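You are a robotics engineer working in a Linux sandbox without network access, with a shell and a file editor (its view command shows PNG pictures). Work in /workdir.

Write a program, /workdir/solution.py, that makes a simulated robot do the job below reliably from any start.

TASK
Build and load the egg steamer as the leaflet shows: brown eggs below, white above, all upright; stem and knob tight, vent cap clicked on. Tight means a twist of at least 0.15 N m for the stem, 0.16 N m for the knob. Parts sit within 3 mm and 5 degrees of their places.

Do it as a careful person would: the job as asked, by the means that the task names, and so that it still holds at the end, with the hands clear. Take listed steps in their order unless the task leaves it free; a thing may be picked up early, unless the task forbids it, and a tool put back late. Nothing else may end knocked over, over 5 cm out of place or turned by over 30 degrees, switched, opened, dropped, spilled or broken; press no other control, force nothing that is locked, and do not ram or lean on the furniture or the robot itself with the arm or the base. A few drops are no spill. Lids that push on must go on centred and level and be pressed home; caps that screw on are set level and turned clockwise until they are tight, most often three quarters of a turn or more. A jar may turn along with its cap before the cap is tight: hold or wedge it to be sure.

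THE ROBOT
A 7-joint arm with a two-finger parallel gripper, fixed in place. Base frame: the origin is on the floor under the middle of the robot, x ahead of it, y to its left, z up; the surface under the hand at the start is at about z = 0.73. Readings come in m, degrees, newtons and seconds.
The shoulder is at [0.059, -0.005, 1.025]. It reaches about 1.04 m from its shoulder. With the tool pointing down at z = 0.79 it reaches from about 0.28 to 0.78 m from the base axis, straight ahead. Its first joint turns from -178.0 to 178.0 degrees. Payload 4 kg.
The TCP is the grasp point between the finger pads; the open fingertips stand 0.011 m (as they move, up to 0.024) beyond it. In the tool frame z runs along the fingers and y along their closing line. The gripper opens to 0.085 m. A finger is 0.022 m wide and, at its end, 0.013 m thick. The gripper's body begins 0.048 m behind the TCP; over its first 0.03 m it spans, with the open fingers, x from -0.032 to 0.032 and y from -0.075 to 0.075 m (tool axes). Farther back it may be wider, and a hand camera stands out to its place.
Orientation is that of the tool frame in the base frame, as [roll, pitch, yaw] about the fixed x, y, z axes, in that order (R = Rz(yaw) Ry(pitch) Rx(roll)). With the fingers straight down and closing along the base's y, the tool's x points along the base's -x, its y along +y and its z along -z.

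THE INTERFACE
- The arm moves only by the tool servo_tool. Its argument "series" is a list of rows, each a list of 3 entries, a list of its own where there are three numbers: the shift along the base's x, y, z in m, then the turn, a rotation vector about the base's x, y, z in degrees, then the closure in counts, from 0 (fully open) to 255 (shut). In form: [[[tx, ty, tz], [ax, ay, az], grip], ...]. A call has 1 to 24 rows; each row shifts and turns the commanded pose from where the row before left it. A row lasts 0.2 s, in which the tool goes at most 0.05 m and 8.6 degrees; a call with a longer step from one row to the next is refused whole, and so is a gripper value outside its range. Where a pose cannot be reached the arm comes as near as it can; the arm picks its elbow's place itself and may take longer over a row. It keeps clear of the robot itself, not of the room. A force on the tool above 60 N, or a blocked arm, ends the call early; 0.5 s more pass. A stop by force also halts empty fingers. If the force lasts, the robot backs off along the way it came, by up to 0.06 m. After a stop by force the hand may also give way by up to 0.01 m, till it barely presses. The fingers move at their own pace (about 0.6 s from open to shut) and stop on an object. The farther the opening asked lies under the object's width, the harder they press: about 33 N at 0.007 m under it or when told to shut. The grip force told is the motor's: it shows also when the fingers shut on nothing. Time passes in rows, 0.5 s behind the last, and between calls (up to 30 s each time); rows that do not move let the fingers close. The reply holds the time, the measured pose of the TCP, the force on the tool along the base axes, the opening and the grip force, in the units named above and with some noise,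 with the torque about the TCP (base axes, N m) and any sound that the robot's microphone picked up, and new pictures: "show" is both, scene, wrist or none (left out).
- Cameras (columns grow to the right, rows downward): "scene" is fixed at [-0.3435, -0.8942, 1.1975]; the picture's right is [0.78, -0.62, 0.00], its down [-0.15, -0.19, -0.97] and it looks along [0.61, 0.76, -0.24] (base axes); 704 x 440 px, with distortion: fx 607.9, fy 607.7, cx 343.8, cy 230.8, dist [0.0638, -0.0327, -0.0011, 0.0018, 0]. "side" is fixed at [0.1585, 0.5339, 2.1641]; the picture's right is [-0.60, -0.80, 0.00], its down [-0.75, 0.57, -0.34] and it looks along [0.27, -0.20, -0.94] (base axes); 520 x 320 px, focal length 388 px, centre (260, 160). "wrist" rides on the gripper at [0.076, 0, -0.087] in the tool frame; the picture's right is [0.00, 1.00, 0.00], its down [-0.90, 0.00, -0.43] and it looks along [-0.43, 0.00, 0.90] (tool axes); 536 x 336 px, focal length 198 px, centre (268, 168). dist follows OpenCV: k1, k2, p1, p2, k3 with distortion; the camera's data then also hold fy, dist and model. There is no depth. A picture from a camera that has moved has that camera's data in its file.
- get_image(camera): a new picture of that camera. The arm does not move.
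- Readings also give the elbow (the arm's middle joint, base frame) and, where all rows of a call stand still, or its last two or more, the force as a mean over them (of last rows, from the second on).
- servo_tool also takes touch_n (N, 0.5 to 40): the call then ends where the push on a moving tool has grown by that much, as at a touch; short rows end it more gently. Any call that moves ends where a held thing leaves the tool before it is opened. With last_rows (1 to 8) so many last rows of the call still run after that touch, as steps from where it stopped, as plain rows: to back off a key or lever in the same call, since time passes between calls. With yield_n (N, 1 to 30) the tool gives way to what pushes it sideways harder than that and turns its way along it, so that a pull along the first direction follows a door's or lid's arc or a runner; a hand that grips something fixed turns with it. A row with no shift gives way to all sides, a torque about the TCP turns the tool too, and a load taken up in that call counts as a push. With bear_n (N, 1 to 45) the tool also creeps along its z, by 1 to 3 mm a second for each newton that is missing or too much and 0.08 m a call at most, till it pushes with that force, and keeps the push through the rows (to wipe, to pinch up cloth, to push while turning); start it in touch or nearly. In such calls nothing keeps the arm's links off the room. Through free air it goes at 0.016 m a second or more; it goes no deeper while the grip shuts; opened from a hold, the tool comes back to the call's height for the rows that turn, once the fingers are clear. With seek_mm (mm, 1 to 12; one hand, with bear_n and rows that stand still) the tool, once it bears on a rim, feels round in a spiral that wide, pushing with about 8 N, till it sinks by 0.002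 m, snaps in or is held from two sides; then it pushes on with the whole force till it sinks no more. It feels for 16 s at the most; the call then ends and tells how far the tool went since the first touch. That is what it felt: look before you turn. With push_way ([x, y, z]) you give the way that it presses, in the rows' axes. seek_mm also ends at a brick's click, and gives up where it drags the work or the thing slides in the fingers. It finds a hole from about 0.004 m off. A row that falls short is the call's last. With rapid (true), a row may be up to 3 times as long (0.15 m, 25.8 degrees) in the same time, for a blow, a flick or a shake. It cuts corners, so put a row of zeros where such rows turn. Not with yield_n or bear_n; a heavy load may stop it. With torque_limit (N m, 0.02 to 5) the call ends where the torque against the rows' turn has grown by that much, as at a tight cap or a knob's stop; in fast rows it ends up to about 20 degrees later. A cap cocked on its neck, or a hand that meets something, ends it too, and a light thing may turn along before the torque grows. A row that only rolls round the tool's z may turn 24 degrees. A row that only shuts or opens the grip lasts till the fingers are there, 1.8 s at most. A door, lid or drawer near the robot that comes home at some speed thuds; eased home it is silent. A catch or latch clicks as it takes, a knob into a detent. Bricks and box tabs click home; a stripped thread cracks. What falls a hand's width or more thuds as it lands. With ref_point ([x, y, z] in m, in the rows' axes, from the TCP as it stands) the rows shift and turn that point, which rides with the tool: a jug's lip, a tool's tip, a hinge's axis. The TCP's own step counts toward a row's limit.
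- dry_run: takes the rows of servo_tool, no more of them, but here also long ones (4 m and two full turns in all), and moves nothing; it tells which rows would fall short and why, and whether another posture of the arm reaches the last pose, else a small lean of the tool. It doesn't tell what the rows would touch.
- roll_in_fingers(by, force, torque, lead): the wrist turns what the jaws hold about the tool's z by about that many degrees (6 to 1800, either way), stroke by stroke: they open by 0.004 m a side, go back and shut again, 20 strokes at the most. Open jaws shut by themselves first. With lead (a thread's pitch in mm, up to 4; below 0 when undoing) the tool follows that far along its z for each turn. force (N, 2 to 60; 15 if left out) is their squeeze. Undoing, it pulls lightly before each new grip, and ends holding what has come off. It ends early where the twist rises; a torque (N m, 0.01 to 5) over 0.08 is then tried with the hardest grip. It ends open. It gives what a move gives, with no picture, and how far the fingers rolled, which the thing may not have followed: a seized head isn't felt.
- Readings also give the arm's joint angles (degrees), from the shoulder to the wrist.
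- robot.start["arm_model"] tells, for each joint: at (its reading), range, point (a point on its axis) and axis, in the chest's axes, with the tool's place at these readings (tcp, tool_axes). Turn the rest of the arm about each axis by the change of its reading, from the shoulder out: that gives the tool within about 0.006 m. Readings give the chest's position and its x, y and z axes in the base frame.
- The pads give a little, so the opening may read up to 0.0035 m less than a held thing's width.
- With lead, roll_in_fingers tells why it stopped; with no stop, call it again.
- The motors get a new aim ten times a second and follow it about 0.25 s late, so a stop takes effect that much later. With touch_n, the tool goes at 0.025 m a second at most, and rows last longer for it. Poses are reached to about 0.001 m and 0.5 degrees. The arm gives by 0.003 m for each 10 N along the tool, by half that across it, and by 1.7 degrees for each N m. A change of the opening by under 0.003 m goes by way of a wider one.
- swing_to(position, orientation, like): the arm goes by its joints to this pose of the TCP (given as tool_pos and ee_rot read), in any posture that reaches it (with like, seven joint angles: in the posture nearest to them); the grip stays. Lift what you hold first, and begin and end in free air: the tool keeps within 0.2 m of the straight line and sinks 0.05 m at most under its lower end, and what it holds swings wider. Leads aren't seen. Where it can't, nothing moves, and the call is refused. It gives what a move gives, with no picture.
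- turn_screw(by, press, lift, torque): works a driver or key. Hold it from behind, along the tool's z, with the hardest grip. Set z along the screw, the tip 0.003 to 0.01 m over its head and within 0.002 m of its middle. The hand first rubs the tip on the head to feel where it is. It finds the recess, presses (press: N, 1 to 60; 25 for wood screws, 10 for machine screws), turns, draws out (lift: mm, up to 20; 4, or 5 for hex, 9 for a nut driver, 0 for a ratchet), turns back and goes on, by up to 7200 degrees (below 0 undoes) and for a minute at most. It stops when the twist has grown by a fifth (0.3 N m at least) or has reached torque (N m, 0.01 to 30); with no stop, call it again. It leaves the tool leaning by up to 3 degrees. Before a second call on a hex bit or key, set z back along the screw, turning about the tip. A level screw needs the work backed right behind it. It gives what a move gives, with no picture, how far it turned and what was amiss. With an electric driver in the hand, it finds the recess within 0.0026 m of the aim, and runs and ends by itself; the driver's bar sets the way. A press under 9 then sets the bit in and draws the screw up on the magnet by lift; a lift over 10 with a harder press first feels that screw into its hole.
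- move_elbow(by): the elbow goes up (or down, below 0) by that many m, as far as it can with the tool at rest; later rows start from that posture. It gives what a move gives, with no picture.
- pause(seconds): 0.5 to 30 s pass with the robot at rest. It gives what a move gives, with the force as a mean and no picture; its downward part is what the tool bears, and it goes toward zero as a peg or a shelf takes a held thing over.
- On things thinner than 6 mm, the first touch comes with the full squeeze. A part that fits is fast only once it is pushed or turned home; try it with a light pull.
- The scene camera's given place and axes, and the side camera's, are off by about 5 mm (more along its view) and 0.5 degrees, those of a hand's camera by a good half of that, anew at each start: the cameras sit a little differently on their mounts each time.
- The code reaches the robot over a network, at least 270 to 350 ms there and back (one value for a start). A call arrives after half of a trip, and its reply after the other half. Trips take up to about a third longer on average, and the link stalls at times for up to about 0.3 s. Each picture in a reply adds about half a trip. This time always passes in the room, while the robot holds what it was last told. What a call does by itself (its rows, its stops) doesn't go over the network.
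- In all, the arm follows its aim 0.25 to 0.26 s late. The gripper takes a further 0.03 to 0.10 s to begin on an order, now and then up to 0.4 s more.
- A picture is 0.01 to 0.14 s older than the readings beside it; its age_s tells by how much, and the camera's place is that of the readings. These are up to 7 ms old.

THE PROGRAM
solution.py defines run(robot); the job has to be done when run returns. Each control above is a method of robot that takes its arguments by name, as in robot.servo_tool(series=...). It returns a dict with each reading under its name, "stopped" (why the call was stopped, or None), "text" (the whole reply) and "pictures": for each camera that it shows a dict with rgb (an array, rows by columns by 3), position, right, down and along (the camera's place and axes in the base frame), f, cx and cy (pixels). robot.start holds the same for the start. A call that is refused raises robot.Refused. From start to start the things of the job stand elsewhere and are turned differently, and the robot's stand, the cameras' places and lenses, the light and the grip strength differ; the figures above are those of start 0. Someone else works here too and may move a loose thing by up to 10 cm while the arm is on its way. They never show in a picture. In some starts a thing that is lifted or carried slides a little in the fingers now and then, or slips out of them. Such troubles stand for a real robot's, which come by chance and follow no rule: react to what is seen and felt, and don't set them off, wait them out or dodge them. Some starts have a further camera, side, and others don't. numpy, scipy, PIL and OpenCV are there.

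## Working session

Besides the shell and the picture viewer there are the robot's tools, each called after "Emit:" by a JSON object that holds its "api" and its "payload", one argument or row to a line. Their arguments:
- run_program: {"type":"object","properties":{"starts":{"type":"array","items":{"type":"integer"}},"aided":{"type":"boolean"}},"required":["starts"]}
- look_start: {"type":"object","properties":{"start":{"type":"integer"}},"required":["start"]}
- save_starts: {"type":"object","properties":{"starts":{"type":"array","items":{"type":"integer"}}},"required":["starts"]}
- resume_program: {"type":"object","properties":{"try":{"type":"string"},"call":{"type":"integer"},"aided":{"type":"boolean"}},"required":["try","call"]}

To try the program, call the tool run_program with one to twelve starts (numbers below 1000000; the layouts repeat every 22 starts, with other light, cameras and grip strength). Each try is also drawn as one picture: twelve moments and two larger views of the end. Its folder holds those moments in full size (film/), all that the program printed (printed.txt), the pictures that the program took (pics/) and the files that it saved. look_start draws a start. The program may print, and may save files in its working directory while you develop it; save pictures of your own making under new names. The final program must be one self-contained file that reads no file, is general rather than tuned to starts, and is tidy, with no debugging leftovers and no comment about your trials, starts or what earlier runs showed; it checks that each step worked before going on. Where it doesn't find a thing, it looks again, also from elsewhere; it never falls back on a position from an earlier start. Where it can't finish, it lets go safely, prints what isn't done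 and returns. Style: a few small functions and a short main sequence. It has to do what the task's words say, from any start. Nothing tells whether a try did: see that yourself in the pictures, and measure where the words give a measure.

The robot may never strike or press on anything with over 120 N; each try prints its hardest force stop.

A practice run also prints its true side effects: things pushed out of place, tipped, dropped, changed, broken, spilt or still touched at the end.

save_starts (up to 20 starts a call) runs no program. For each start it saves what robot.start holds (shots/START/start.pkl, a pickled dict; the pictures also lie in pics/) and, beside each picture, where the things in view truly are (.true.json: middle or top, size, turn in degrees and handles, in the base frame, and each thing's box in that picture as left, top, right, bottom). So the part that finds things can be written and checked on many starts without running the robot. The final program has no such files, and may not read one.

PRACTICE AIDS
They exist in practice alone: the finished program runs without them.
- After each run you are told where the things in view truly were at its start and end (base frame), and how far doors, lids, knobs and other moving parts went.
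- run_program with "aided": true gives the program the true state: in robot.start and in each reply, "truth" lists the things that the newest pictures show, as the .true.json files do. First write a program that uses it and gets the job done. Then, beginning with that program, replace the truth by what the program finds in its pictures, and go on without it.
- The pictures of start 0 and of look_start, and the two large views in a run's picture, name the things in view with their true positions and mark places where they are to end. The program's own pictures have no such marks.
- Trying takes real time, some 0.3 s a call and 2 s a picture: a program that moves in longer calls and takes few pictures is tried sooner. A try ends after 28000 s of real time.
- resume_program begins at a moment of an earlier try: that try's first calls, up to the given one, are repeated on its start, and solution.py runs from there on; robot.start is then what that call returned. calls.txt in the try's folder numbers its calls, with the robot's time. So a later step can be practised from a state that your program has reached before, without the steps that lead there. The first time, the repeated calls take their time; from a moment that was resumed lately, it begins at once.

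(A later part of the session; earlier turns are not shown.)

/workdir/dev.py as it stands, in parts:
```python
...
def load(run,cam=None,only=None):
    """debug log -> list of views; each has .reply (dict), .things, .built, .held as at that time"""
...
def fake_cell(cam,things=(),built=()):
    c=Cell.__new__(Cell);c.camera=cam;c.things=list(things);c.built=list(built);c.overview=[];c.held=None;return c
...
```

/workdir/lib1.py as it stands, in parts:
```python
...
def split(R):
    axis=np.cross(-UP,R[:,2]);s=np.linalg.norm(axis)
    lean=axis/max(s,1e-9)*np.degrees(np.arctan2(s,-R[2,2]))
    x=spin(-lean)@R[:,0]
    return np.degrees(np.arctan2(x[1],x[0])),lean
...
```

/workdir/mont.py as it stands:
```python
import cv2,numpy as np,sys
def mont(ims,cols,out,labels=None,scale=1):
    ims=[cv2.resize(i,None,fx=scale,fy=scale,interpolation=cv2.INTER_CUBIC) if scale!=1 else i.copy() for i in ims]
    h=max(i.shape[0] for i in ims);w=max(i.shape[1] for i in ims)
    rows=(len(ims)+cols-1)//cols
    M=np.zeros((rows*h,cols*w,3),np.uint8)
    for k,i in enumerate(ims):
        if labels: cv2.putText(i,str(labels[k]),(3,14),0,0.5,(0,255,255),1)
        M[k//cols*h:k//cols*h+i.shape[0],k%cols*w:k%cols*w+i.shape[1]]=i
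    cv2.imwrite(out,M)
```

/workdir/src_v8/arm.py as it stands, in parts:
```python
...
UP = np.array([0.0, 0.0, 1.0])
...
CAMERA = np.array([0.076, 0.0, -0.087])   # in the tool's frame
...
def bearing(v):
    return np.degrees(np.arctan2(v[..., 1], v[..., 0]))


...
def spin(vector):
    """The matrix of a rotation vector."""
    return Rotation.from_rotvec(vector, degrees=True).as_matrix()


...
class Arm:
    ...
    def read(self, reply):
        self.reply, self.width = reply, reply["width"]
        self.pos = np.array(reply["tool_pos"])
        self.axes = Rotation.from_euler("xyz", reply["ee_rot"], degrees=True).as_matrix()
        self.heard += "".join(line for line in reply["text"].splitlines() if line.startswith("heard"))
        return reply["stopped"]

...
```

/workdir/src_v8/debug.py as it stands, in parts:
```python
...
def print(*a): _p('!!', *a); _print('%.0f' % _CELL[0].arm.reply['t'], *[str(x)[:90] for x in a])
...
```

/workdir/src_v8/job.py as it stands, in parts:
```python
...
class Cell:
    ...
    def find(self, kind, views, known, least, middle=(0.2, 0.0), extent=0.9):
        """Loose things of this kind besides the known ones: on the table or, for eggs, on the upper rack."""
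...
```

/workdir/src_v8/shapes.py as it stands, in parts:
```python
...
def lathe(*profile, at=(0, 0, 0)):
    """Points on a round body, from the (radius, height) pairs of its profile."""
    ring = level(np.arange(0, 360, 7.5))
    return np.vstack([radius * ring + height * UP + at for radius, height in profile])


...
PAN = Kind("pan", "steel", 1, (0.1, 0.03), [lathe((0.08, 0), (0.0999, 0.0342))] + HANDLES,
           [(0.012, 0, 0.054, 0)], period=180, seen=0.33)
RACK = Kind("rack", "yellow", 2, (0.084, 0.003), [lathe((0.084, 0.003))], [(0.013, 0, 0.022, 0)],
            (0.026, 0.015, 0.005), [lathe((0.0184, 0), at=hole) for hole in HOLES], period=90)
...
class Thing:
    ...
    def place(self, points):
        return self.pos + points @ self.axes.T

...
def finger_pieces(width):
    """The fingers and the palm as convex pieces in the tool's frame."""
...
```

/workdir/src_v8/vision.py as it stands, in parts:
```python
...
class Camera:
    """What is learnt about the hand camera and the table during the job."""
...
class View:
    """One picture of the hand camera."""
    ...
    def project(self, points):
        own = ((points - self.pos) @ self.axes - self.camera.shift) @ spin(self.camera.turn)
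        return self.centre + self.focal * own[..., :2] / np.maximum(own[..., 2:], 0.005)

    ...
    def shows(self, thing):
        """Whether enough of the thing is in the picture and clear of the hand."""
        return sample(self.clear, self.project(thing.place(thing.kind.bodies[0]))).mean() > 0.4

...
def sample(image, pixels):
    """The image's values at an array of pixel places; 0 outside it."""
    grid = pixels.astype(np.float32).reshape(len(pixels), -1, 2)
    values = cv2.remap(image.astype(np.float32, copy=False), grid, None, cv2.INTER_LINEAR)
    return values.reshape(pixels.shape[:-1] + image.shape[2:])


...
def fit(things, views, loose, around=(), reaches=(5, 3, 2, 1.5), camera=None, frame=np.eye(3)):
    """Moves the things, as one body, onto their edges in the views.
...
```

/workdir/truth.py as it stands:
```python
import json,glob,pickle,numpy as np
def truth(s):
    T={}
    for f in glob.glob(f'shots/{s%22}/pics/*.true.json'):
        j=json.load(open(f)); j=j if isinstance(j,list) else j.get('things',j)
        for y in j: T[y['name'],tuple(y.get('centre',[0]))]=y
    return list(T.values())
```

Emit:
{"api": "run_program", "payload": {
  "starts": [115,116,117,118,119,120,121,122,123,125,126,127],
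  "aided": false
}}

```text
start 115: the program ran to its end; ended at 1779 s after 838 calls; force stops 0; side effects: none; picture: runs/035_start115/film.png
truly, at the start (base frame, m): steamer pan middle [0.431, 0.089, 0.757], turned -91.0 degrees; egg rack middle [0.622, 0.424, 0.741], turned 68.0 degrees; egg rack middle [0.652, 0.203, 0.741], turned -91.0 degrees; large egg middle [0.386, 0.456, 0.765], turned -87.0 degrees; large egg middle [0.39, 0.393, 0.765], turned -87.0 degrees; large egg middle [0.393, 0.33, 0.765], turned -87.0 degrees; large egg middle [0.31, 0.302, 0.758], turned -137.0 degrees; large egg middle [0.45, 0.459, 0.765], turned -87.0 degrees; large egg middle [0.453, 0.396, 0.765], turned -87.0 degrees; large egg middle [0.449, 0.53, 0.758], turned -2.0 degrees; large egg middle [0.46, 0.27, 0.765], turned -87.0 degrees; steamer dome middle [0.583, -0.168, 0.81], turned 90.0 degrees; stem middle [0.367, -0.258, 0.769], turned 80.0 degrees; knob middle [0.372, -0.14, 0.74], turned -3.0 degrees; vent cap middle [0.504, -0.296, 0.737], turned 31.0 degrees; egg holder middle [0.423, 0.363, 0.74], turned -87.0 degrees
truly, at the end (base frame, m): steamer pan middle [0.43, 0.091, 0.757], turned -92.0 degrees; egg rack middle [0.43, 0.092, 0.828], turned -1.0 degrees; egg rack middle [0.43, 0.092, 0.761], turned -92.0 degrees; large egg middle [0.39, 0.055, 0.768], turned -78.0 degrees; large egg middle [0.393, 0.131, 0.767], turned -103.0 degrees; large egg middle [0.469, 0.128, 0.767], turned -81.0 degrees; large egg middle [0.467, 0.052, 0.768], turned -149.0 degrees; large egg middle [0.469, 0.129, 0.835], turned 132.0 degrees; large egg middle [0.392, 0.13, 0.835], turned -30.0 degrees; large egg middle [0.391, 0.054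, 0.835], turned 2.0 degrees; large egg middle [0.468, 0.053, 0.835], turned -29.0 degrees; steamer dome middle [0.432, 0.092, 0.832], turned 88.0 degrees; stem middle [0.43, 0.091, 0.811], turned 54.0 degrees; knob middle [0.43, 0.091, 0.849], turned -12.0 degrees; vent cap middle [0.432, 0.092, 0.912], turned 26.0 degrees; leaflet middle [0.859, 0.145, 0.863], turned -91.0 degrees

start 116: the program ran to its end; ended at 2113 s after 1034 calls; force stops 0; side effects: none; picture: runs/035_start116/film.png
truly, at the start (base frame, m): steamer pan middle [0.474, 0.112, 0.757], turned -84.0 degrees; egg rack middle [0.684, 0.508, 0.741], turned -91.0 degrees; egg rack middle [0.686, 0.221, 0.741], turned -91.0 degrees; large egg middle [0.47, 0.582, 0.758], turned 103.0 degrees; large egg middle [0.622, 0.367, 0.758], turned -127.0 degrees; large egg middle [0.421, 0.389, 0.765], turned -90.0 degrees; large egg middle [0.362, 0.308, 0.758], turned 33.0 degrees; large egg middle [0.549, 0.554, 0.758], turned -14.0 degrees; large egg middle [0.354, 0.534, 0.758], turned 145.0 degrees; large egg middle [0.485, 0.389, 0.765], turned -90.0 degrees; large egg middle [0.485, 0.326, 0.765], turned -90.0 degrees; steamer dome middle [0.688, -0.153, 0.81], turned 82.0 degrees; stem middle [0.408, -0.057, 0.769], turned 44.0 degrees; knob middle [0.381, -0.175, 0.74], turned 96.0 degrees; vent cap middle [0.455, -0.183, 0.737], turned 129.0 degrees; egg holder middle [0.453, 0.42, 0.74], turned -90.0 degrees
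truly, at the end (base frame, m): steamer pan middle [0.474, 0.112, 0.757], turned -84.0 degrees; egg rack middle [0.473, 0.112, 0.828], turned -171.0 degrees; egg rack middle [0.474, 0.112, 0.761], turned -84.0 degrees; large egg middle [0.44, 0.07, 0.767], turned 84.0 degrees; large egg middle [0.431, 0.146, 0.767], turned 175.0 degrees; large egg middle [0.507, 0.154, 0.767], turned -95.0 degrees; large egg middle [0.516, 0.078, 0.768], turned 7.0 degrees; large egg middle [0.505, 0.156, 0.834], turned 156.0 degrees; large egg middle [0.441, 0.068, 0.835], turned 59.0 degrees; large egg middle [0.517, 0.081, 0.835], turned 10.0 degrees; large egg middle [0.429, 0.144, 0.835], turned 15.0 degrees; steamer dome middle [0.473, 0.113, 0.832], turned 75.0 degrees; stem middle [0.474, 0.112, 0.811], turned 16.0 degrees; knob middle [0.474, 0.112, 0.849], turned 95.0 degrees; vent cap middle [0.473, 0.113, 0.912], turned 134.0 degrees; leaflet middle [0.886, 0.204, 0.863], turned -91.0 degrees
Setback: the rack is not where it was
Setback: the arm was stopped (stopped in row 3: the held thing left the tool; the commanded pose is now the measured one)

start 117: the program ran to its end; ended at 1827 s after 874 calls; force stops 0; side effects: none; picture: runs/035_start117/film.png
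truly, at the start (base frame, m): steamer pan middle [0.459, 0.107, 0.757], turned -93.0 degrees; egg rack middle [0.776, 0.486, 0.741], turned -83.0 degrees; egg rack middle [0.663, 0.265, 0.741], turned -90.0 degrees; large egg middle [0.421, 0.514, 0.765], turned -90.0 degrees; large egg middle [0.421, 0.451, 0.765], turned -90.0 degrees; large egg middle [0.361, 0.494, 0.758], turned -172.0 degrees; large egg middle [0.421, 0.325, 0.765], turned -90.0 degrees; large egg middle [0.597, 0.463, 0.751], turned -79.0 degrees; large egg middle [0.434, 0.591, 0.758], turned 156.0 degrees; large egg middle [0.609, 0.555, 0.758], turned -148.0 degrees; large egg middle [0.485, 0.325, 0.765], turned -90.0 degrees; steamer dome middle [0.615, -0.151, 0.81], turned -163.0 degrees; stem middle [0.617, 0.108, 0.769], turned -34.0 degrees; knob middle [0.449, -0.16, 0.74], turned -9.0 degrees; vent cap middle [0.398, -0.068, 0.737], turned -163.0 degrees; egg holder middle [0.453, 0.42, 0.74], turned -90.0 degrees
truly, at the end (base frame, m): steamer pan middle [0.46, 0.109, 0.757], turned -93.0 degrees; egg rack middle [0.461, 0.109, 0.828], turned 180.0 degrees; egg rack middle [0.461, 0.109, 0.761], turned 177.0 degrees; large egg middle [0.421, 0.073, 0.768], turned -131.0 degrees; large egg middle [0.424, 0.149, 0.767], turned -14.0 degrees; large egg middle [0.497, 0.069, 0.767], turned 144.0 degrees; large egg middle [0.501, 0.146, 0.768], turned -82.0 degrees; large egg middle [0.499, 0.07, 0.835], turned -2.0 degrees; large egg middle [0.423, 0.071, 0.835], turned 155.0 degrees; large egg middle [0.5, 0.147, 0.834], turned 79.0 degrees; large egg middle [0.423, 0.147, 0.835], turned 2.0 degrees; steamer dome middle [0.461, 0.109, 0.832], turned -169.0 degrees; stem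 middle [0.46, 0.109, 0.811], turned -60.0 degrees; knob middle [0.46, 0.109, 0.849], turned -15.0 degrees; vent cap middle [0.461, 0.109, 0.912], turned -165.0 degrees; leaflet middle [0.881, 0.158, 0.863], turned -96.0 degrees
Setback: the knob is not where it was

start 118: the program ran to its end; ended at 1906 s after 865 calls; force stops 0; side effects: none; picture: runs/035_start118/film.png
truly, at the start (base frame, m): steamer pan middle [0.532, 0.195, 0.757], turned -89.0 degrees; egg rack middle [0.725, 0.528, 0.741], turned -15.0 degrees; egg rack middle [0.713, 0.315, 0.741], turned -90.0 degrees; large egg middle [0.393, 0.609, 0.758], turned 165.0 degrees; large egg middle [0.471, 0.501, 0.765], turned -90.0 degrees; large egg middle [0.471, 0.438, 0.765], turned -90.0 degrees; large egg middle [0.471, 0.375, 0.765], turned -90.0 degrees; large egg middle [0.578, 0.631, 0.758], turned 178.0 degrees; large egg middle [0.507, 0.621, 0.758], turned -92.0 degrees; large egg middle [0.535, 0.438, 0.765], turned -90.0 degrees; large egg middle [0.535, 0.375, 0.765], turned -90.0 degrees; steamer dome middle [0.691, -0.104, 0.81], turned -83.0 degrees; stem middle [0.546, 0.031, 0.769], turned 161.0 degrees; knob middle [0.666, 0.058, 0.74], turned 29.0 degrees; vent cap middle [0.433, -0.039, 0.737], turned -141.0 degrees; egg holder middle [0.503, 0.47, 0.74], turned -90.0 degrees
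truly, at the end (base frame, m): steamer pan middle [0.532, 0.195, 0.757], turned -89.0 degrees; egg rack middle [0.532, 0.195, 0.828], turned -88.0 degrees; egg rack middle [0.532, 0.196, 0.761], turned -180.0 degrees; large egg middle [0.57, 0.234, 0.768], turned -76.0 degrees; large egg middle [0.495, 0.157, 0.768], turned -112.0 degrees; large egg middle [0.494, 0.234, 0.768], turned 175.0 degrees; large egg middle [0.571, 0.158, 0.768], turned -94.0 degrees; large egg middle [0.569, 0.235, 0.835], turned 15.0 degrees; large egg middle [0.495, 0.156, 0.835], turned -88.0 degrees; large egg middle [0.492, 0.232, 0.835], turned -172.0 degrees; large egg middle [0.571, 0.159, 0.835], turned -30.0 degrees; steamer dome middle [0.533, 0.194, 0.832], turned -77.0 degrees; stem middle [0.532, 0.195, 0.811], turned 154.0 degrees; knob middle [0.532, 0.195, 0.849], turned 17.0 degrees; vent cap middle [0.533, 0.194, 0.912], turned -143.0 degrees; leaflet middle [0.941, 0.132, 0.863], turned -99.0 degrees

start 119: the program ran to its end; ended at 1751 s after 799 calls; force stops 0; side effects: none; picture: runs/035_start119/film.png
truly, at the start (base frame, m): steamer pan middle [0.521, 0.132, 0.757], turned -91.0 degrees; egg rack middle [0.758, 0.522, 0.741], turned 90.0 degrees; egg rack middle [0.726, 0.261, 0.741], turned -96.0 degrees; large egg middle [0.538, 0.592, 0.758], turned 19.0 degrees; large egg middle [0.461, 0.446, 0.765], turned -92.0 degrees; large egg middle [0.459, 0.383, 0.765], turned -92.0 degrees; large egg middle [0.457, 0.32, 0.765], turned -92.0 degrees; large egg middle [0.437, 0.599, 0.758], turned 25.0 degrees; large egg middle [0.525, 0.444, 0.765], turned -92.0 degrees; large egg middle [0.523, 0.381, 0.765], turned -92.0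 degrees; large egg middle [0.62, 0.479, 0.758], turned -94.0 degrees; steamer dome middle [0.694, -0.131, 0.81], turned -161.0 degrees; stem middle [0.767, 0.078, 0.769], turned -151.0 degrees; knob middle [0.505, -0.114, 0.74], turned 6.0 degrees; vent cap middle [0.454, -0.061, 0.737], turned -37.0 degrees; egg holder middle [0.492, 0.413, 0.74], turned -92.0 degrees
truly, at the end (base frame, m): steamer pan middle [0.521, 0.132, 0.757], turned -91.0 degrees; egg rack middle [0.52, 0.133, 0.828], turned 0.0 degrees; egg rack middle [0.521, 0.132, 0.761], turned 179.0 degrees; large egg middle [0.482, 0.095, 0.768], turned 2.0 degrees; large egg middle [0.558, 0.094, 0.767], turned -170.0 degrees; large egg middle [0.483, 0.171, 0.768], turned -94.0 degrees; large egg middle [0.56, 0.17, 0.768], turned -98.0 degrees; large egg middle [0.482, 0.095, 0.835], turned 24.0 degrees; large egg middle [0.482, 0.171, 0.834], turned -11.0 degrees; large egg middle [0.559, 0.095, 0.835], turned -32.0 degrees; large egg middle [0.558, 0.171, 0.835], turned 156.0 degrees; steamer dome middle [0.521, 0.133, 0.832], turned -163.0 degrees; stem middle [0.521, 0.132, 0.811], turned 138.0 degrees; knob middle [0.521, 0.132, 0.849], turned -5.0 degrees; vent cap middle [0.521, 0.134, 0.913], turned -37.0 degrees; leaflet middle [0.953, 0.056, 0.863], turned -93.0 degrees

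start 120: the program ran to its end; ended at 1872 s after 869 calls; force stops 0; side effects: none; picture: runs/035_start120/film.png
truly, at the start (base frame, m): steamer pan middle [0.438, 0.08, 0.757], turned -90.0 degrees; egg rack middle [0.556, 0.401, 0.741], turned -89.0 degrees; egg rack middle [0.613, 0.215, 0.741], turned -90.0 degrees; large egg middle [0.351, 0.443, 0.765], turned -91.0 degrees; large egg middle [0.35, 0.38, 0.765], turned -91.0 degrees; large egg middle [0.35, 0.317, 0.765], turned -91.0 degrees; large egg middle [0.338, 0.534, 0.758], turned 39.0 degrees; large egg middle [0.57, 0.539, 0.758], turned -28.0 degrees; large egg middle [0.414, 0.379, 0.765], turned -91.0 degrees; large egg middle [0.413, 0.538, 0.758], turned 146.0 degrees; large egg middle [0.413, 0.253, 0.765], turned -91.0 degrees; steamer dome middle [0.571, -0.166, 0.81], turned 82.0 degrees; stem middle [0.396, -0.223, 0.769], turned -34.0 degrees; knob middle [0.4, -0.282, 0.74], turned 16.0 degrees; vent cap middle [0.319, -0.116, 0.737], turned 32.0 degrees; egg holder middle [0.382, 0.348, 0.74], turned -91.0 degrees
truly, at the end (base frame, m): steamer pan middle [0.438, 0.08, 0.757], turned -91.0 degrees; egg rack middle [0.438, 0.079, 0.828], turned -90.0 degrees; egg rack middle [0.438, 0.079, 0.761], turned -91.0 degrees; large egg middle [0.401, 0.118, 0.767], turned -57.0 degrees; large egg middle [0.476, 0.04, 0.768], turned -106.0 degrees; large egg middle [0.477, 0.117, 0.768], turned -91.0 degrees; large egg middle [0.4, 0.041, 0.768], turned 14.0 degrees; large egg middle [0.477, 0.117, 0.835], turned 19.0 degrees; large egg middle [0.401, 0.118, 0.835], turned -179.0 degrees; large egg middle [0.4, 0.041, 0.835], turned 129.0 degrees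; large egg middle [0.476, 0.041, 0.834], turned -34.0 degrees; steamer dome middle [0.439, 0.081, 0.832], turned 82.0 degrees; stem middle [0.438, 0.08, 0.811], turned -29.0 degrees; knob middle [0.438, 0.08, 0.849], turned 4.0 degrees; vent cap middle [0.439, 0.082, 0.913], turned 28.0 degrees; leaflet middle [0.815, 0.025, 0.863], turned -89.0 degrees
Setback: the white egg is not where it was

start 121: the program ran to its end; ended at 1802 s after 855 calls; force stops 0; side effects: none; picture: runs/035_start121/film.png
truly, at the start (base frame, m): steamer pan middle [0.538, 0.08, 0.757], turned -90.0 degrees; egg rack middle [0.749, 0.428, 0.741], turned -95.0 degrees; egg rack middle [0.713, 0.215, 0.741], turned -90.0 degrees; large egg middle [0.471, 0.464, 0.765], turned -90.0 degrees; large egg middle [0.471, 0.401, 0.765], turned -90.0 degrees; large egg middle [0.471, 0.338, 0.765], turned -90.0 degrees; large egg middle [0.471, 0.275, 0.765], turned -90.0 degrees; large egg middle [0.614, 0.471, 0.758], turned -93.0 degrees; large egg middle [0.568, 0.533, 0.758], turned -83.0 degrees; large egg middle [0.535, 0.338, 0.765], turned -90.0 degrees; large egg middle [0.535, 0.275, 0.765], turned -90.0 degrees; steamer dome middle [0.699, -0.158, 0.81], turned -177.0 degrees; stem middle [0.418, -0.213, 0.769], turned 45.0 degrees; knob middle [0.525, -0.282, 0.74], turned 64.0 degrees; vent cap middle [0.498, -0.221, 0.737], turned 14.0 degrees; egg holder middle [0.503, 0.37, 0.74], turned -90.0 degrees
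truly, at the end (base frame, m): steamer pan middle [0.54, 0.079, 0.757], turned -90.0 degrees; egg rack middle [0.54, 0.079, 0.828], turned 0.0 degrees; egg rack middle [0.54, 0.079, 0.761], turned 0.0 degrees; large egg middle [0.502, 0.041, 0.767], turned 56.0 degrees; large egg middle [0.579, 0.117, 0.767], turned -102.0 degrees; large egg middle [0.578, 0.041, 0.768], turned 89.0 degrees; large egg middle [0.502, 0.118, 0.768], turned -92.0 degrees; large egg middle [0.502, 0.04, 0.835], turned -48.0 degrees; large egg middle [0.578, 0.117, 0.835], turned 94.0 degrees; large egg middle [0.578, 0.041, 0.835], turned -15.0 degrees; large egg middle [0.501, 0.117, 0.835], turned -42.0 degrees; steamer dome middle [0.539, 0.078, 0.832], turned -173.0 degrees; stem middle [0.54, 0.079, 0.811], turned 34.0 degrees; knob middle [0.54, 0.079, 0.849], turned 55.0 degrees; vent cap middle [0.539, 0.078, 0.912], turned 17.0 degrees; leaflet middle [0.912, -0.014, 0.863], turned -90.0 degrees

start 122: the program ran to its end; ended at 1883 s after 896 calls; force stops 0; side effects: none; picture: runs/035_start122/film.png
truly, at the start (base frame, m): steamer pan middle [0.588, 0.13, 0.757], turned -90.0 degrees; egg rack middle [0.81, 0.483, 0.741], turned 81.0 degrees; egg rack middle [0.766, 0.27, 0.741], turned -90.0 degrees; large egg middle [0.521, 0.515, 0.765], turned -90.0 degrees; large egg middle [0.557, 0.586, 0.758], turned -83.0 degrees; large egg middle [0.521, 0.389, 0.765], turned -90.0 degrees; large egg middle [0.461, 0.448, 0.758], turned -91.0 degrees; large egg middle [0.585, 0.515, 0.765], turned -90.0 degrees; large egg middle [0.585, 0.452, 0.765], turned -90.0 degrees; large egg middle [0.585, 0.389, 0.765], turned -90.0 degrees; large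 egg middle [0.585, 0.326, 0.765], turned -90.0 degrees; steamer dome middle [0.739, -0.123, 0.81], turned 81.0 degrees; stem middle [0.746, 0.052, 0.769], turned 8.0 degrees; knob middle [0.521, -0.044, 0.74], turned -130.0 degrees; vent cap middle [0.508, -0.191, 0.737], turned 42.0 degrees; egg holder middle [0.553, 0.42, 0.74], turned -90.0 degrees
truly, at the end (base frame, m): steamer pan middle [0.588, 0.129, 0.757], turned -90.0 degrees; egg rack middle [0.588, 0.128, 0.828], turned 91.0 degrees; egg rack middle [0.587, 0.129, 0.761], turned -1.0 degrees; large egg middle [0.55, 0.167, 0.768], turned 172.0 degrees; large egg middle [0.549, 0.091, 0.767], turned -102.0 degrees; large egg middle [0.626, 0.166, 0.768], turned -95.0 degrees; large egg middle [0.625, 0.09, 0.767], turned -124.0 degrees; large egg middle [0.625, 0.167, 0.835], turned 136.0 degrees; large egg middle [0.55, 0.089, 0.835], turned -47.0 degrees; large egg middle [0.549, 0.166, 0.835], turned -21.0 degrees; large egg middle [0.626, 0.09, 0.835], turned -48.0 degrees; steamer dome middle [0.588, 0.129, 0.832], turned 106.0 degrees; stem middle [0.588, 0.129, 0.811], turned -35.0 degrees; knob middle [0.588, 0.129, 0.849], turned -143.0 degrees; vent cap middle [0.588, 0.129, 0.912], turned 42.0 degrees; leaflet middle [0.973, 0.04, 0.863], turned -91.0 degrees
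Setback: the fingers did not get the rack

start 123: the program ran to its end; ended at 1962 s after 894 calls; force stops 0; side effects: none; picture: runs/035_start123/film.png
truly, at the start (base frame, m): steamer pan middle [0.537, 0.133, 0.757], turned 82.0 degrees; egg rack middle [0.795, 0.53, 0.741], turned -158.0 degrees; egg rack middle [0.78, 0.27, 0.741], turned -92.0 degrees; large egg middle [0.464, 0.494, 0.758], turned -87.0 degrees; large egg middle [0.521, 0.451, 0.765], turned -90.0 degrees; large egg middle [0.521, 0.388, 0.765], turned -90.0 degrees; large egg middle [0.521, 0.325, 0.765], turned -90.0 degrees; large egg middle [0.565, 0.576, 0.758], turned -119.0 degrees; large egg middle [0.585, 0.451, 0.765], turned -90.0 degrees; large egg middle [0.585, 0.388, 0.765], turned -90.0 degrees; large egg middle [0.585, 0.325, 0.765], turned -90.0 degrees; steamer dome middle [0.734, -0.126, 0.81], turned -100.0 degrees; stem middle [0.502, -0.239, 0.769], turned 48.0 degrees; knob middle [0.596, -0.134, 0.74], turned -13.0 degrees; vent cap middle [0.56, -0.068, 0.737], turned -5.0 degrees; red checked towel middle [0.561, -0.374, 0.75]
truly, at the end (base frame, m): steamer pan middle [0.542, 0.135, 0.757], turned 82.0 degrees; egg rack middle [0.542, 0.134, 0.828], turned -97.0 degrees; egg rack middle [0.542, 0.135, 0.761], turned -8.0 degrees; large egg middle [0.585, 0.168, 0.768], turned -53.0 degrees; large egg middle [0.499, 0.103, 0.768], turned -106.0 degrees; large egg middle [0.51, 0.179, 0.767], turned 160.0 degrees; large egg middle [0.574, 0.092, 0.767], turned -110.0 degrees; large egg middle [0.584, 0.167, 0.834], turned 72.0 degrees; large egg middle [0.499, 0.101, 0.835], turned 160.0 degrees; large egg middle [0.508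, 0.177, 0.835], turned -28.0 degrees; large egg middle [0.575, 0.092, 0.835], turned -43.0 degrees; steamer dome middle [0.543, 0.135, 0.832], turned -116.0 degrees; stem middle [0.542, 0.135, 0.811], turned 31.0 degrees; knob middle [0.542, 0.135, 0.849], turned 25.0 degrees; vent cap middle [0.543, 0.135, 0.912], turned -1.0 degrees; leaflet middle [0.998, 0.046, 0.863], turned -91.0 degrees

start 125: the program ran to its end; ended at 1934 s after 931 calls; force stops 0; side effects: none; picture: runs/035_start125/film.png
truly, at the start (base frame, m): steamer pan middle [0.522, 0.184, 0.757], turned -90.0 degrees; egg rack middle [0.78, 0.559, 0.741], turned 55.0 degrees; egg rack middle [0.717, 0.263, 0.741], turned -91.0 degrees; large egg middle [0.41, 0.442, 0.758], turned 91.0 degrees; large egg middle [0.516, 0.631, 0.758], turned -13.0 degrees; large egg middle [0.486, 0.423, 0.765], turned -86.0 degrees; large egg middle [0.491, 0.361, 0.765], turned -86.0 degrees; large egg middle [0.54, 0.554, 0.765], turned -86.0 degrees; large egg middle [0.545, 0.491, 0.765], turned -86.0 degrees; large egg middle [0.55, 0.428, 0.765], turned -86.0 degrees; large egg middle [0.414, 0.576, 0.758], turned -4.0 degrees; steamer dome middle [0.675, -0.069, 0.81], turned 92.0 degrees; stem middle [0.691, 0.065, 0.769], turned 80.0 degrees; knob middle [0.442, -0.065, 0.74], turned 149.0 degrees; vent cap middle [0.524, -0.069, 0.737], turned 131.0 degrees; red checked towel middle [0.511, -0.324, 0.75]
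truly, at the end (base frame, m): steamer pan middle [0.521, 0.185, 0.757], turned -90.0 degrees; egg rack middle [0.521, 0.185, 0.828], turned 1.0 degrees; egg rack middle [0.52, 0.186, 0.761], turned -1.0 degrees; large egg middle [0.558, 0.147, 0.767], turned 56.0 degrees; large egg middle [0.482, 0.148, 0.768], turned -33.0 degrees; large egg middle [0.483, 0.224, 0.767], turned 10.0 degrees; large egg middle [0.559, 0.223, 0.767], turned -79.0 degrees; large egg middle [0.558, 0.224, 0.834], turned 148.0 degrees; large egg middle [0.483, 0.146, 0.834], turned -55.0 degrees; large egg middle [0.56, 0.148, 0.835], turned -27.0 degrees; large egg middle [0.481, 0.223, 0.834], turned -78.0 degrees; steamer dome middle [0.521, 0.185, 0.832], turned 92.0 degrees; stem middle [0.521, 0.185, 0.811], turned 71.0 degrees; knob middle [0.521, 0.185, 0.849], turned 125.0 degrees; vent cap middle [0.521, 0.185, 0.912], turned 128.0 degrees; leaflet middle [0.947, 0.182, 0.863], turned -93.0 degrees
Setback: the arm was stopped (stopped in row 8: the held thing left the tool; the commanded pose is now the measured one)

start 126: the program ran to its end; ended at 1743 s after 819 calls; force stops 0; side effects: none; picture: runs/035_start126/film.png
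truly, at the start (base frame, m): steamer pan middle [0.515, 0.067, 0.757], turned -89.0 degrees; egg rack middle [0.708, 0.431, 0.741], turned -60.0 degrees; egg rack middle [0.713, 0.215, 0.741], turned -90.0 degrees; large egg middle [0.471, 0.464, 0.765], turned -90.0 degrees; large egg middle [0.471, 0.401, 0.765], turned -90.0 degrees; large egg middle [0.471, 0.338, 0.765], turned -90.0 degrees; large egg middle [0.412, 0.269, 0.758], turned 9.0 degrees; large egg middle [0.593, 0.261, 0.758], turned -1.0 degrees; large egg middle [0.454, 0.545, 0.758], turned -48.0 degrees; large egg middle [0.535, 0.338, 0.765], turned -90.0 degrees; large egg middle [0.535, 0.275, 0.765], turned -90.0 degrees; steamer dome middle [0.65, -0.179, 0.81], turned 170.0 degrees; stem middle [0.446, -0.123, 0.769], turned 28.0 degrees; knob middle [0.468, -0.23, 0.74], turned 111.0 degrees; vent cap middle [0.458, -0.294, 0.737], turned 19.0 degrees; egg holder middle [0.503, 0.37, 0.74], turned -90.0 degrees
truly, at the end (base frame, m): steamer pan middle [0.514, 0.067, 0.757], turned -90.0 degrees; egg rack middle [0.514, 0.068, 0.828], turned 1.0 degrees; egg rack middle [0.514, 0.068, 0.761], turned 180.0 degrees; large egg middle [0.476, 0.03, 0.767], turned -124.0 degrees; large egg middle [0.476, 0.106, 0.768], turned -14.0 degrees; large egg middle [0.553, 0.106, 0.768], turned 3.0 degrees; large egg middle [0.552, 0.03, 0.768], turned -23.0 degrees; large egg middle [0.551, 0.107, 0.835], turned -72.0 degrees; large egg middle [0.477, 0.029, 0.835], turned -61.0 degrees; large egg middle [0.553, 0.031, 0.835], turned -46.0 degrees; large egg middle [0.475, 0.105, 0.835], turned -108.0 degrees; steamer dome middle [0.515, 0.067, 0.832], turned 169.0 degrees; stem middle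 [0.514, 0.067, 0.811], turned 18.0 degrees; knob middle [0.514, 0.067, 0.849], turned 101.0 degrees; vent cap middle [0.515, 0.067, 0.912], turned 18.0 degrees; leaflet middle [0.927, 0.035, 0.863], turned -94.0 degrees

start 127: the program ran to its end; ended at 1903 s after 879 calls; force stops 0; side effects: none; picture: runs/035_start127/film.png
truly, at the start (base frame, m): steamer pan middle [0.463, 0.079, 0.757], turned -92.0 degrees; egg rack middle [0.692, 0.434, 0.741], turned 80.0 degrees; egg rack middle [0.693, 0.216, 0.741], turned -84.0 degrees; large egg middle [0.424, 0.454, 0.765], turned -88.0 degrees; large egg middle [0.426, 0.391, 0.765], turned -88.0 degrees; large egg middle [0.428, 0.328, 0.765], turned -88.0 degrees; large egg middle [0.415, 0.532, 0.758], turned 93.0 degrees; large egg middle [0.488, 0.456, 0.765], turned -88.0 degrees; large egg middle [0.363, 0.316, 0.758], turned 92.0 degrees; large egg middle [0.492, 0.33, 0.765], turned -88.0 degrees; large egg middle [0.493, 0.267, 0.765], turned -88.0 degrees; steamer dome middle [0.574, -0.188, 0.81], turned 86.0 degrees; stem middle [0.609, -0.05, 0.769], turned -157.0 degrees; knob middle [0.384, -0.086, 0.74], turned 65.0 degrees; vent cap middle [0.407, -0.282, 0.737], turned 54.0 degrees; egg holder middle [0.459, 0.361, 0.74], turned -88.0 degrees
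truly, at the end (base frame, m): steamer pan middle [0.465, 0.078, 0.757], turned -91.0 degrees; egg rack middle [0.466, 0.077, 0.828], turned 5.0 degrees; egg rack middle [0.466, 0.078, 0.761], turned 178.0 degrees; large egg middle [0.429, 0.117, 0.767], turned 77.0 degrees; large egg middle [0.503, 0.039, 0.768], turned 98.0 degrees; large egg middle [0.505, 0.115, 0.768], turned -89.0 degrees; large egg middle [0.427, 0.041, 0.768], turned 50.0 degrees; large egg middle [0.501, 0.119, 0.835], turned 130.0 degrees; large egg middle [0.431, 0.036, 0.835], turned 3.0 degrees; large egg middle [0.507, 0.043, 0.834], turned 17.0 degrees; large egg middle [0.424, 0.112, 0.835], turned -31.0 degrees; steamer dome middle [0.465, 0.079, 0.832], turned 84.0 degrees; stem middle [0.465, 0.078, 0.811], turned -168.0 degrees; knob middle [0.465, 0.078, 0.849], turned 61.0 degrees; vent cap middle [0.465, 0.078, 0.913], turned 50.0 degrees; leaflet middle [0.905, 0.041, 0.863], turned -90.0 degrees
Setback: the arm was stopped (stopped in row 2: the held thing left the tool; the commanded pose is now the measured one)
```

```bash
cd /workdir && cat > t42.py <<'EOF'
# true yaw of the upper rack against the pan, by step
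import pickle,glob,sys,re,numpy as np
wrap=lambda a:(a+45)%90-45
for d in sorted(sum([glob.glob(f'runs/{a}_*/') for a in sys.argv[1:]],[])):
    fs=sorted(glob.glob(d+'log?.pkl'))
    if not fs: continue
    st=[(float(l[:7]),int(l.split()[3])) for l in open(d+'trace.txt') if '=== step' in l]
    out=[];last=None;ls=None
    for f in fs:
        for r in pickle.load(open(f,'rb')):
            T=r['truth'] or [];pan=[t for t in T if t['name']=='steamer pan'];rk=[t for t in T if t['name']=='egg rack' and .82<t['centre'][2]<.835 and pan and np.hypot(*np.subtract(t['centre'],pan[0]['centre'])[:2])<.01]
            if not rk: continue
            s=[k for t,k in st if t<r['t']][-1];e=(int(wrap(rk[0]['yaw']-pan[0]['yaw'])),int(wrap(pan[0]['yaw'])))
            if s!=ls or e!=last: out.append((' %d:'%s if s!=ls else ',')+'%d'%e[0]+('(p%d)'%e[1] if not last or e[1]!=last[1] else ''))
            ls,last=s,e
    print(d[5:-1].replace('_start',' '),''.join(out))
EOF
python3 t42.py 031 032
```

```text
031 100  6:5(p0) 7:5,2 8:2 9:2,0 10:0 11:0 12:0 13:0 15:0
031 101  6:2(p-8) 7:2 8:2 9:2,0 10:0 11:0 12:0 13:0 15:0
031 103  6:3(p0) 7:3 8:3 9:3,1 10:1 11:1 12:1 13:1 15:1
031 89  6:9(p-4) 7:9,3 8:3 9:3,1 10:1,2 11:2 12:2 13:2 15:2
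031 90  6:3(p0) 7:3 8:3 9:3,1 10:1 11:1 12:1 13:1 15:1
031 92  6:2(p2) 7:2 8:2 9:2,-2 10:-2 11:-2 12:-2 13:-2 15:-2
031 93  6:4(p-1) 7:4 8:4,3 9:3,1 10:1 11:1 12:1 13:1 15:1
031 94  6:3(p6) 7:3 8:3 9:3,0 10:0 11:0 12:0 13:0 15:0
031 95  6:3(p-3) 7:3 8:3 9:3,1 10:1,0 11:0 12:0 13:0 15:0
031 96  6:2(p1) 7:2 8:2 9:2,1 10:1 11:1 12:1 13:1 15:1
031 97  6:3(p-1) 7:3 8:3 9:3,1 10:1 11:1 12:1 13:1 15:1
031 99  6:3(p0) 7:3 8:3 9:3,1 10:1,2,1 11:1 12:1 13:1 15:1
032 104  6:2(p1) 7:2 8:2,3(p0) 9:3,1 10:1,2 11:2 12:2 13:2
032 105  6:3(p-2) 7:3 8:3 9:3,1 10:1,2 11:2 12:2 13:2 15:2
032 106  6:2(p0) 7:2 8:2 9:2,1 10:1 11:1 12:1 13:1 15:1
032 107  6:2(p0) 7:2 8:2 9:2,-1 10:-1 11:-1 12:-1 13:-1 15:-1
032 108  6:3(p0) 7:3 8:3 9:3,1 10:1,0 11:0 12:0 13:0 15:0
032 109  6:2(p5) 7:2 8:2 9:2,-1 10:-1 11:-1 12:-1 13:-1 15:-1
032 110  6:2(p-2) 7:2 8:2 9:2,-1 10:-1 11:-1 12:-1 13:-1 15:-1
032 111  6:3(p-4) 7:3 8:3 9:3,-1 10:-1,0,-1,0,-1,0 11:0 12:0 13:0 15:0
032 112  6:4(p0),3(p1) 7:3 8:3 9:3,-1(p0) 10:-1,0,-1 11:-1 12:-1 13:-1 15:-1
032 113  6:3(p0) 7:3 8:3 9:3,2 10:2,3,2 11:2,3 12:3 13:3 15:3
032 114 
032 124  6:4(p41) 7:4 8:4 9:4,2 10:2 11:2 12:2 13:2 15:2
```

View /workdir/runs/035_start127/film.png

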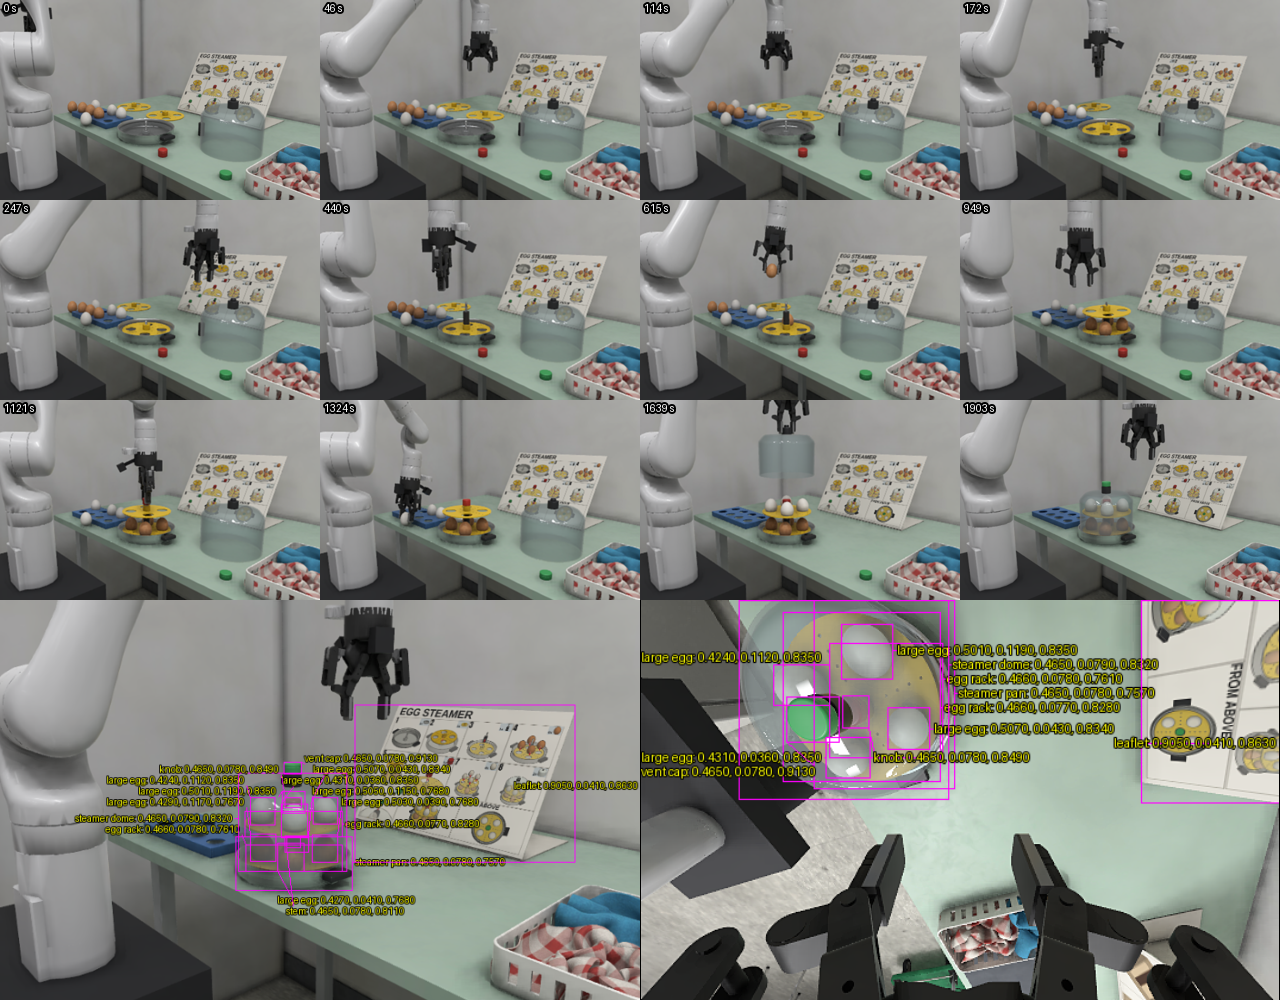

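```bash
cd /workdir && ls runs/035_start127/pics | wc -l; ls runs/035_start127/pics | tail -3; cat runs/035_start127/pics/$(ls runs/035_start127/pics | grep json | tail -1); echo; head -3 runs/035_start127/calls.txt; grep -c get_image runs/035_start127/calls.txt; grep -n "roll_in" runs/035_start127/calls.txt
```

```text
358
933_wrist.png
937_wrist.json
937_wrist.png
{"position": [0.5723, 0.0637, 1.0999], "right": [0.9434, -0.3315, 0.0001], "down": [-0.2997, -0.8527, 0.4278], "along": [-0.1417, -0.4036, -0.9039], "f": 198.3, "cx": 268.0, "cy": 168.0, "age_s": 0.042}
1 0.9 s servo_tool
2 7.7 s swing_to
3 8.0 s get_image
176
175:175 392.9 s roll_in_fingers
176:176 417.2 s roll_in_fingers
519:519 1121.2 s roll_in_fingers
520:520 1193.1 s roll_in_fingers
521:521 1232.3 s roll_in_fingers
526:526 1257.7 s roll_in_fingers
```

```bash
cd /workdir && cat > t43.py <<'EOF'
# yaw of the upper rack and the pan over time, from the pictures of an unaided try
from dev import *
import json,re
run,px,py,pyaw,ryaw=sys.argv[1],*map(float,sys.argv[2:6])
F=sorted(glob.glob(f'runs/{run}/pics/*_wrist.png'));T=[float(l.split()[1]) for l in open(f'runs/{run}/calls.txt') if 'get_image' in l]
F=F[-len(T):];cam=Camera()
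def V(i):
    p=json.load(open(F[i][:-3]+'json'));p['rgb']=cv2.imread(F[i])[:,:,::-1]
    R=np.array([p[k] for k in('right','down','along')]).T@np.array([[0,1,0],[-.9035,0,-.4286],[-.4286,0,.9035]]);pos=np.array(p['position'])-R@CAMERA
    return View(p,cam,[pos+b@R.T for w in(.03,.06) for b in finger_pieces(w)])
W=[V(i) for i in range(11)];c=fake_cell(cam);rack=min(c.find(RACK,W[:6],[],.25)[:2],key=lambda t:np.hypot(*t.pos[:2]))
q,(rack,)=fit([rack],W,[.01,.01,.01,0,0,5],(),(8,5,3,2,1.5,1.5),cam)
cam.table,cam.table_colour=rack.pos[2],np.median(np.vstack([sample(v.rgb,v.project(rack.place(lathe((.1,0))))) for v in W[-5:]]),0)
up=Thing(RACK,np.array([px,py,.817]),spin((pyaw+ryaw)/2*UP));out=[]
for i,t in enumerate(T):
    if t<float(sys.argv[6]) or t>float(sys.argv[7]): continue
    v=V(i)
    if not v.shows(up): continue
    q,(r,)=fit([up],[v],[.003,.003,.001,0,0,5],reaches=(8,5,3,2,1.5))
    if q>.35: out.append('%d:%.1f'%(t,wrap(bearing(r.axes[:,0])-pyaw,90)))
print(run,' '.join(out))
EOF
python3 t43.py 035_start127 .465 .078 -91 -85 850 1700 & python3 t43.py 035_start116 .474 .112 -84 -81 900 1900; wait;  python3 t43.py 035_start117 .46 .109 -93 -90 850 1650; grep roll_in runs/035_start11[67]/calls.txt | cut -c10-; sed -n 515,545p runs/035_start127/calls.txt | tr '\n' ';'
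```

```text
035_start127 877:1.4 905:10.0 909:10.2 916:10.0 921:10.0 938:10.0 942:10.1 949:10.0 953:10.0 959:9.9 963:10.1 967:10.2 998:10.0 1018:10.0 1022:10.2 1029:10.0 1033:10.1 1039:10.0 1043:10.1 1048:10.1 1275:5.7 1279:5.8 1286:5.6 1290:5.7 1296:5.6 1300:5.7 1306:5.5 1310:5.5 1370:5.9 1374:6.2 1380:5.8 1384:5.8 1412:6.0 1436:5.3 1441:5.8 1447:5.1 1450:5.0 1477:5.3 1506:5.5 1510:6.2 1600:6.1
035_start116 1289:2.6 1293:2.6 1300:2.5 1304:2.5 1310:2.5 1314:2.5 1320:2.4 1324:2.5 1336:2.5 1352:2.5 1376:2.5 1389:2.5 1396:2.5 1416:2.5 1437:2.4 1441:2.5 1449:2.4 1453:2.5 1463:2.5 1483:-1.1 1508:-1.1 1511:-1.1 1520:-1.1 1524:-1.2 1533:-1.0 1552:-1.0 1556:-1.1 1565:-1.1 1574:-1.3 1579:-1.1 1589:-1.4 1651:-1.2 1655:-1.1 1659:-0.9 1721:-1.3 1725:-0.7 1783:-1.3 1790:-0.7 1824:1.6 1862:1.5 1866:5.1 1873:1.9 1876:3.5 1881:2.6 1890:2.6
035_start117 853:3.4 857:3.5 886:3.2 890:3.4 894:3.5 926:3.4 942:3.3 946:3.3 954:3.2 958:3.3 964:3.2 967:3.4 972:3.4 1171:1.7 1175:1.7 1183:1.6 1187:1.7 1193:1.6 1197:1.8 1241:1.8 1264:1.7 1268:1.8 1272:1.9 1275:1.8 1284:1.8 1300:1.9 1322:2.0 1326:2.1 1330:2.3 1334:2.1 1342:2.2 1358:2.9 1382:3.0 1385:3.0 1391:3.0 1395:2.8 1421:2.9 1441:2.5 1445:2.7 1485:2.7 1510:2.3 1514:2.9 1555:5.5 1600:2.4 1608:2.7 1632:4.2
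start116/calls.txt:209 438.2 s roll_in_fingers
start116/calls.txt:210 463.2 s roll_in_fingers
start116/calls.txt:557 1141.5 s roll_in_fingers
start116/calls.txt:558 1213.3 s roll_in_fingers
start116/calls.txt:559 1251.9 s roll_in_fingers
start116/calls.txt:564 1277.5 s roll_in_fingers
start117/calls.txt:174 377.5 s roll_in_fingers
start117/calls.txt:175 402.1 s roll_in_fingers
start117/calls.txt:499 1046.1 s roll_in_fingers
start117/calls.txt:500 1118.2 s roll_in_fingers
start117/calls.txt:501 1156.1 s roll_in_fingers
515 1053.8 s servo_tool;516 1054.8 s servo_tool;517 1055.9 s servo_tool;518 1058.3 s servo_tool;519 1121.2 s roll_in_fingers;520 1193.1 s roll_in_fingers;521 1232.3 s roll_in_fingers;522 1233.6 s servo_tool;523 1235.0 s servo_tool;524 1245.0 s servo_tool;525 1246.7 s servo_tool;526 1257.7 s roll_in_fingers;527 1258.9 s servo_tool;528 1260.4 s servo_tool;529 1265.6 s servo_tool;530 1266.8 s servo_tool;531 1268.2 s servo_tool;532 1273.7 s servo_tool;533 1274.7 s servo_tool;534 1275.0 s get_image;535 1277.9 s servo_tool;536 1279.0 s servo_tool;537 1279.3 s get_image;538 1285.1 s servo_tool;539 1286.2 s servo_tool;540 1286.5 s get_image;541 1289.3 s servo_tool;542 1290.3 s servo_tool;543 1290.6 s get_image;544 1295.5 s servo_tool;545 1296.5 s servo_tool;
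```

```bash
cd /workdir && cat > t44.py <<'EOF'
exec(open('t43.py').read().split('up=Thing')[0])
def pan_at(t0,t1,upper):
    vs=[V(i) for i,t in enumerate(T) if t0<=t<=t1];res=[]
    pan=Thing(PAN,np.array([px,py,cam.table]),spin(pyaw*UP));up=Thing(RACK,np.array([px,py,.817 if upper else .75]),spin((ryaw if upper else pyaw)*UP))
    q2,(r,)=fit([up],vs,[.003,.003,.001,0,0,5],reaches=(8,5,3,2,1.5))
    for d in(0,4,8):
        q,(p,)=fit([Thing(PAN,pan.pos,spin((pyaw+d)*UP))],vs,[.002,.002,0,0,0,3],[r]);res.append('%.1f(q%.2f)'%(bearing(p.axes[:,0]),q))
    print(t0,t1,len(vs),'pan',p.pos[:2].round(4),*res,'rack %.1f q%.2f'%(wrap(bearing(r.axes[:,0])+90,90)-90,q2))
print(' '.join('%d'%t for t in T if 140<t<1320))
for a in sys.argv[6:]: pan_at(*map(float,a.split(',')))
EOF
python3 t44.py 035_start127 .465 .078 -91 -83 180,235,0 425,470,0 760,830,0 903,922,1 936,955,1 1016,1045,1 1274,1291,1 1294,1311,1
```

```text
147 173 177 185 190 199 204 212 217 225 230 234 238 248 267 289 294 302 307 313 317 322 436 441 449 454 460 467 473 477 484 500 517 521 528 532 539 560 565 569 574 580 584 594 622 643 648 655 659 668 693 717 721 730 734 744 764 786 790 799 803 809 814 821 825 834 856 871 877 905 909 916 921 938 942 949 953 959 963 967 971 981 998 1018 1022 1029 1033 1039 1043 1048 1275 1279 1286 1290 1296 1300 1306 1310
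180.0 235.0 9 pan [0.4638 0.0788] -91.8(q0.51) -90.5(q0.45) -84.8(q0.39) rack -90.9 q0.68
425.0 470.0 6 pan [0.4639 0.0783] -91.9(q0.51) -90.6(q0.44) -84.5(q0.38) rack -91.7 q0.66
760.0 830.0 9 pan [0.4641 0.0783] -91.9(q0.47) -90.7(q0.41) -85.0(q0.34) rack -91.6 q0.41
903.0 922.0 4 pan [0.4659 0.079 ] -91.3(q0.64) -91.3(q0.64) -85.0(q0.51) rack -80.9 q0.58
936.0 955.0 4 pan [0.4658 0.079 ] -91.3(q0.66) -91.3(q0.66) -86.4(q0.52) rack -80.9 q0.58
1016.0 1045.0 6 pan [0.4659 0.0791] -91.1(q0.59) -91.1(q0.59) -86.8(q0.43) rack -80.9 q0.56
1274.0 1291.0 4 pan [0.4655 0.0776] -91.4(q0.60) -91.4(q0.60) -85.1(q0.46) rack -85.3 q0.54
1294.0 1311.0 4 pan [0.4651 0.0781] -91.1(q0.49) -91.0(q0.49) -86.3(q0.36) rack -85.4 q0.60
```

```bash
cd /workdir && sed -i 's/if 140<t<1320/if 1380<t<1900/' t44.py && python3 t44.py 035_start116 .474 .112 -84 -82 1288,1305,1 1436,1465,1 1505,1535,1 1550,1590,1 1650,1660,1 1720,1800,1; python3 - <<'EOF'
import glob,cv2,numpy as np
run='035_start116';F=sorted(glob.glob(f'/workdir/runs/{run}/pics/*_wrist.png'),key=lambda f:int(f.split('/')[-1].split('_')[0]));T=[float(l.split()[1]) for l in open(f'/workdir/runs/{run}/calls.txt') if 'get_image' in l]
print(len(F),len(T),[f.split('/')[-1] for f in F[-3:]],F==sorted(F))
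EOF
```

```text
1385 1389 1396 1416 1437 1441 1449 1453 1463 1483 1508 1511 1520 1524 1533 1552 1556 1562 1565 1574 1579 1589 1621 1647 1651 1655 1659 1668 1684 1713 1717 1721 1725 1733 1750 1768 1772 1779 1783 1790 1793 1798 1801 1807 1824 1848 1855 1862 1866 1873 1876 1881 1884 1890
1288.0 1305.0 4 pan [0.4738 0.1136] -84.2(q0.65) -84.2(q0.65) -77.4(q0.47) rack -81.5 q0.63
1436.0 1465.0 5 pan [0.4734 0.1134] -84.1(q0.67) -84.1(q0.67) -78.2(q0.46) rack -81.5 q0.64
1505.0 1535.0 5 pan [0.4735 0.1127] -84.3(q0.55) -84.3(q0.54) -78.8(q0.38) rack -85.1 q0.63
1550.0 1590.0 7 pan [0.4734 0.113 ] -84.4(q0.47) -84.4(q0.47) -79.9(q0.33) rack -85.1 q0.57
1650.0 1660.0 3 pan [0.4731 0.1129] -84.3(q0.53) -84.3(q0.53) -78.5(q0.32) rack -85.2 q0.49
1720.0 1800.0 11 pan [0.4733 0.1128] -84.3(q0.54) -84.2(q0.54) -78.9(q0.35) rack -84.9 q0.42
212 211 ['1089_wrist.png', '1092_wrist.png', '1095_wrist.png'] False
```

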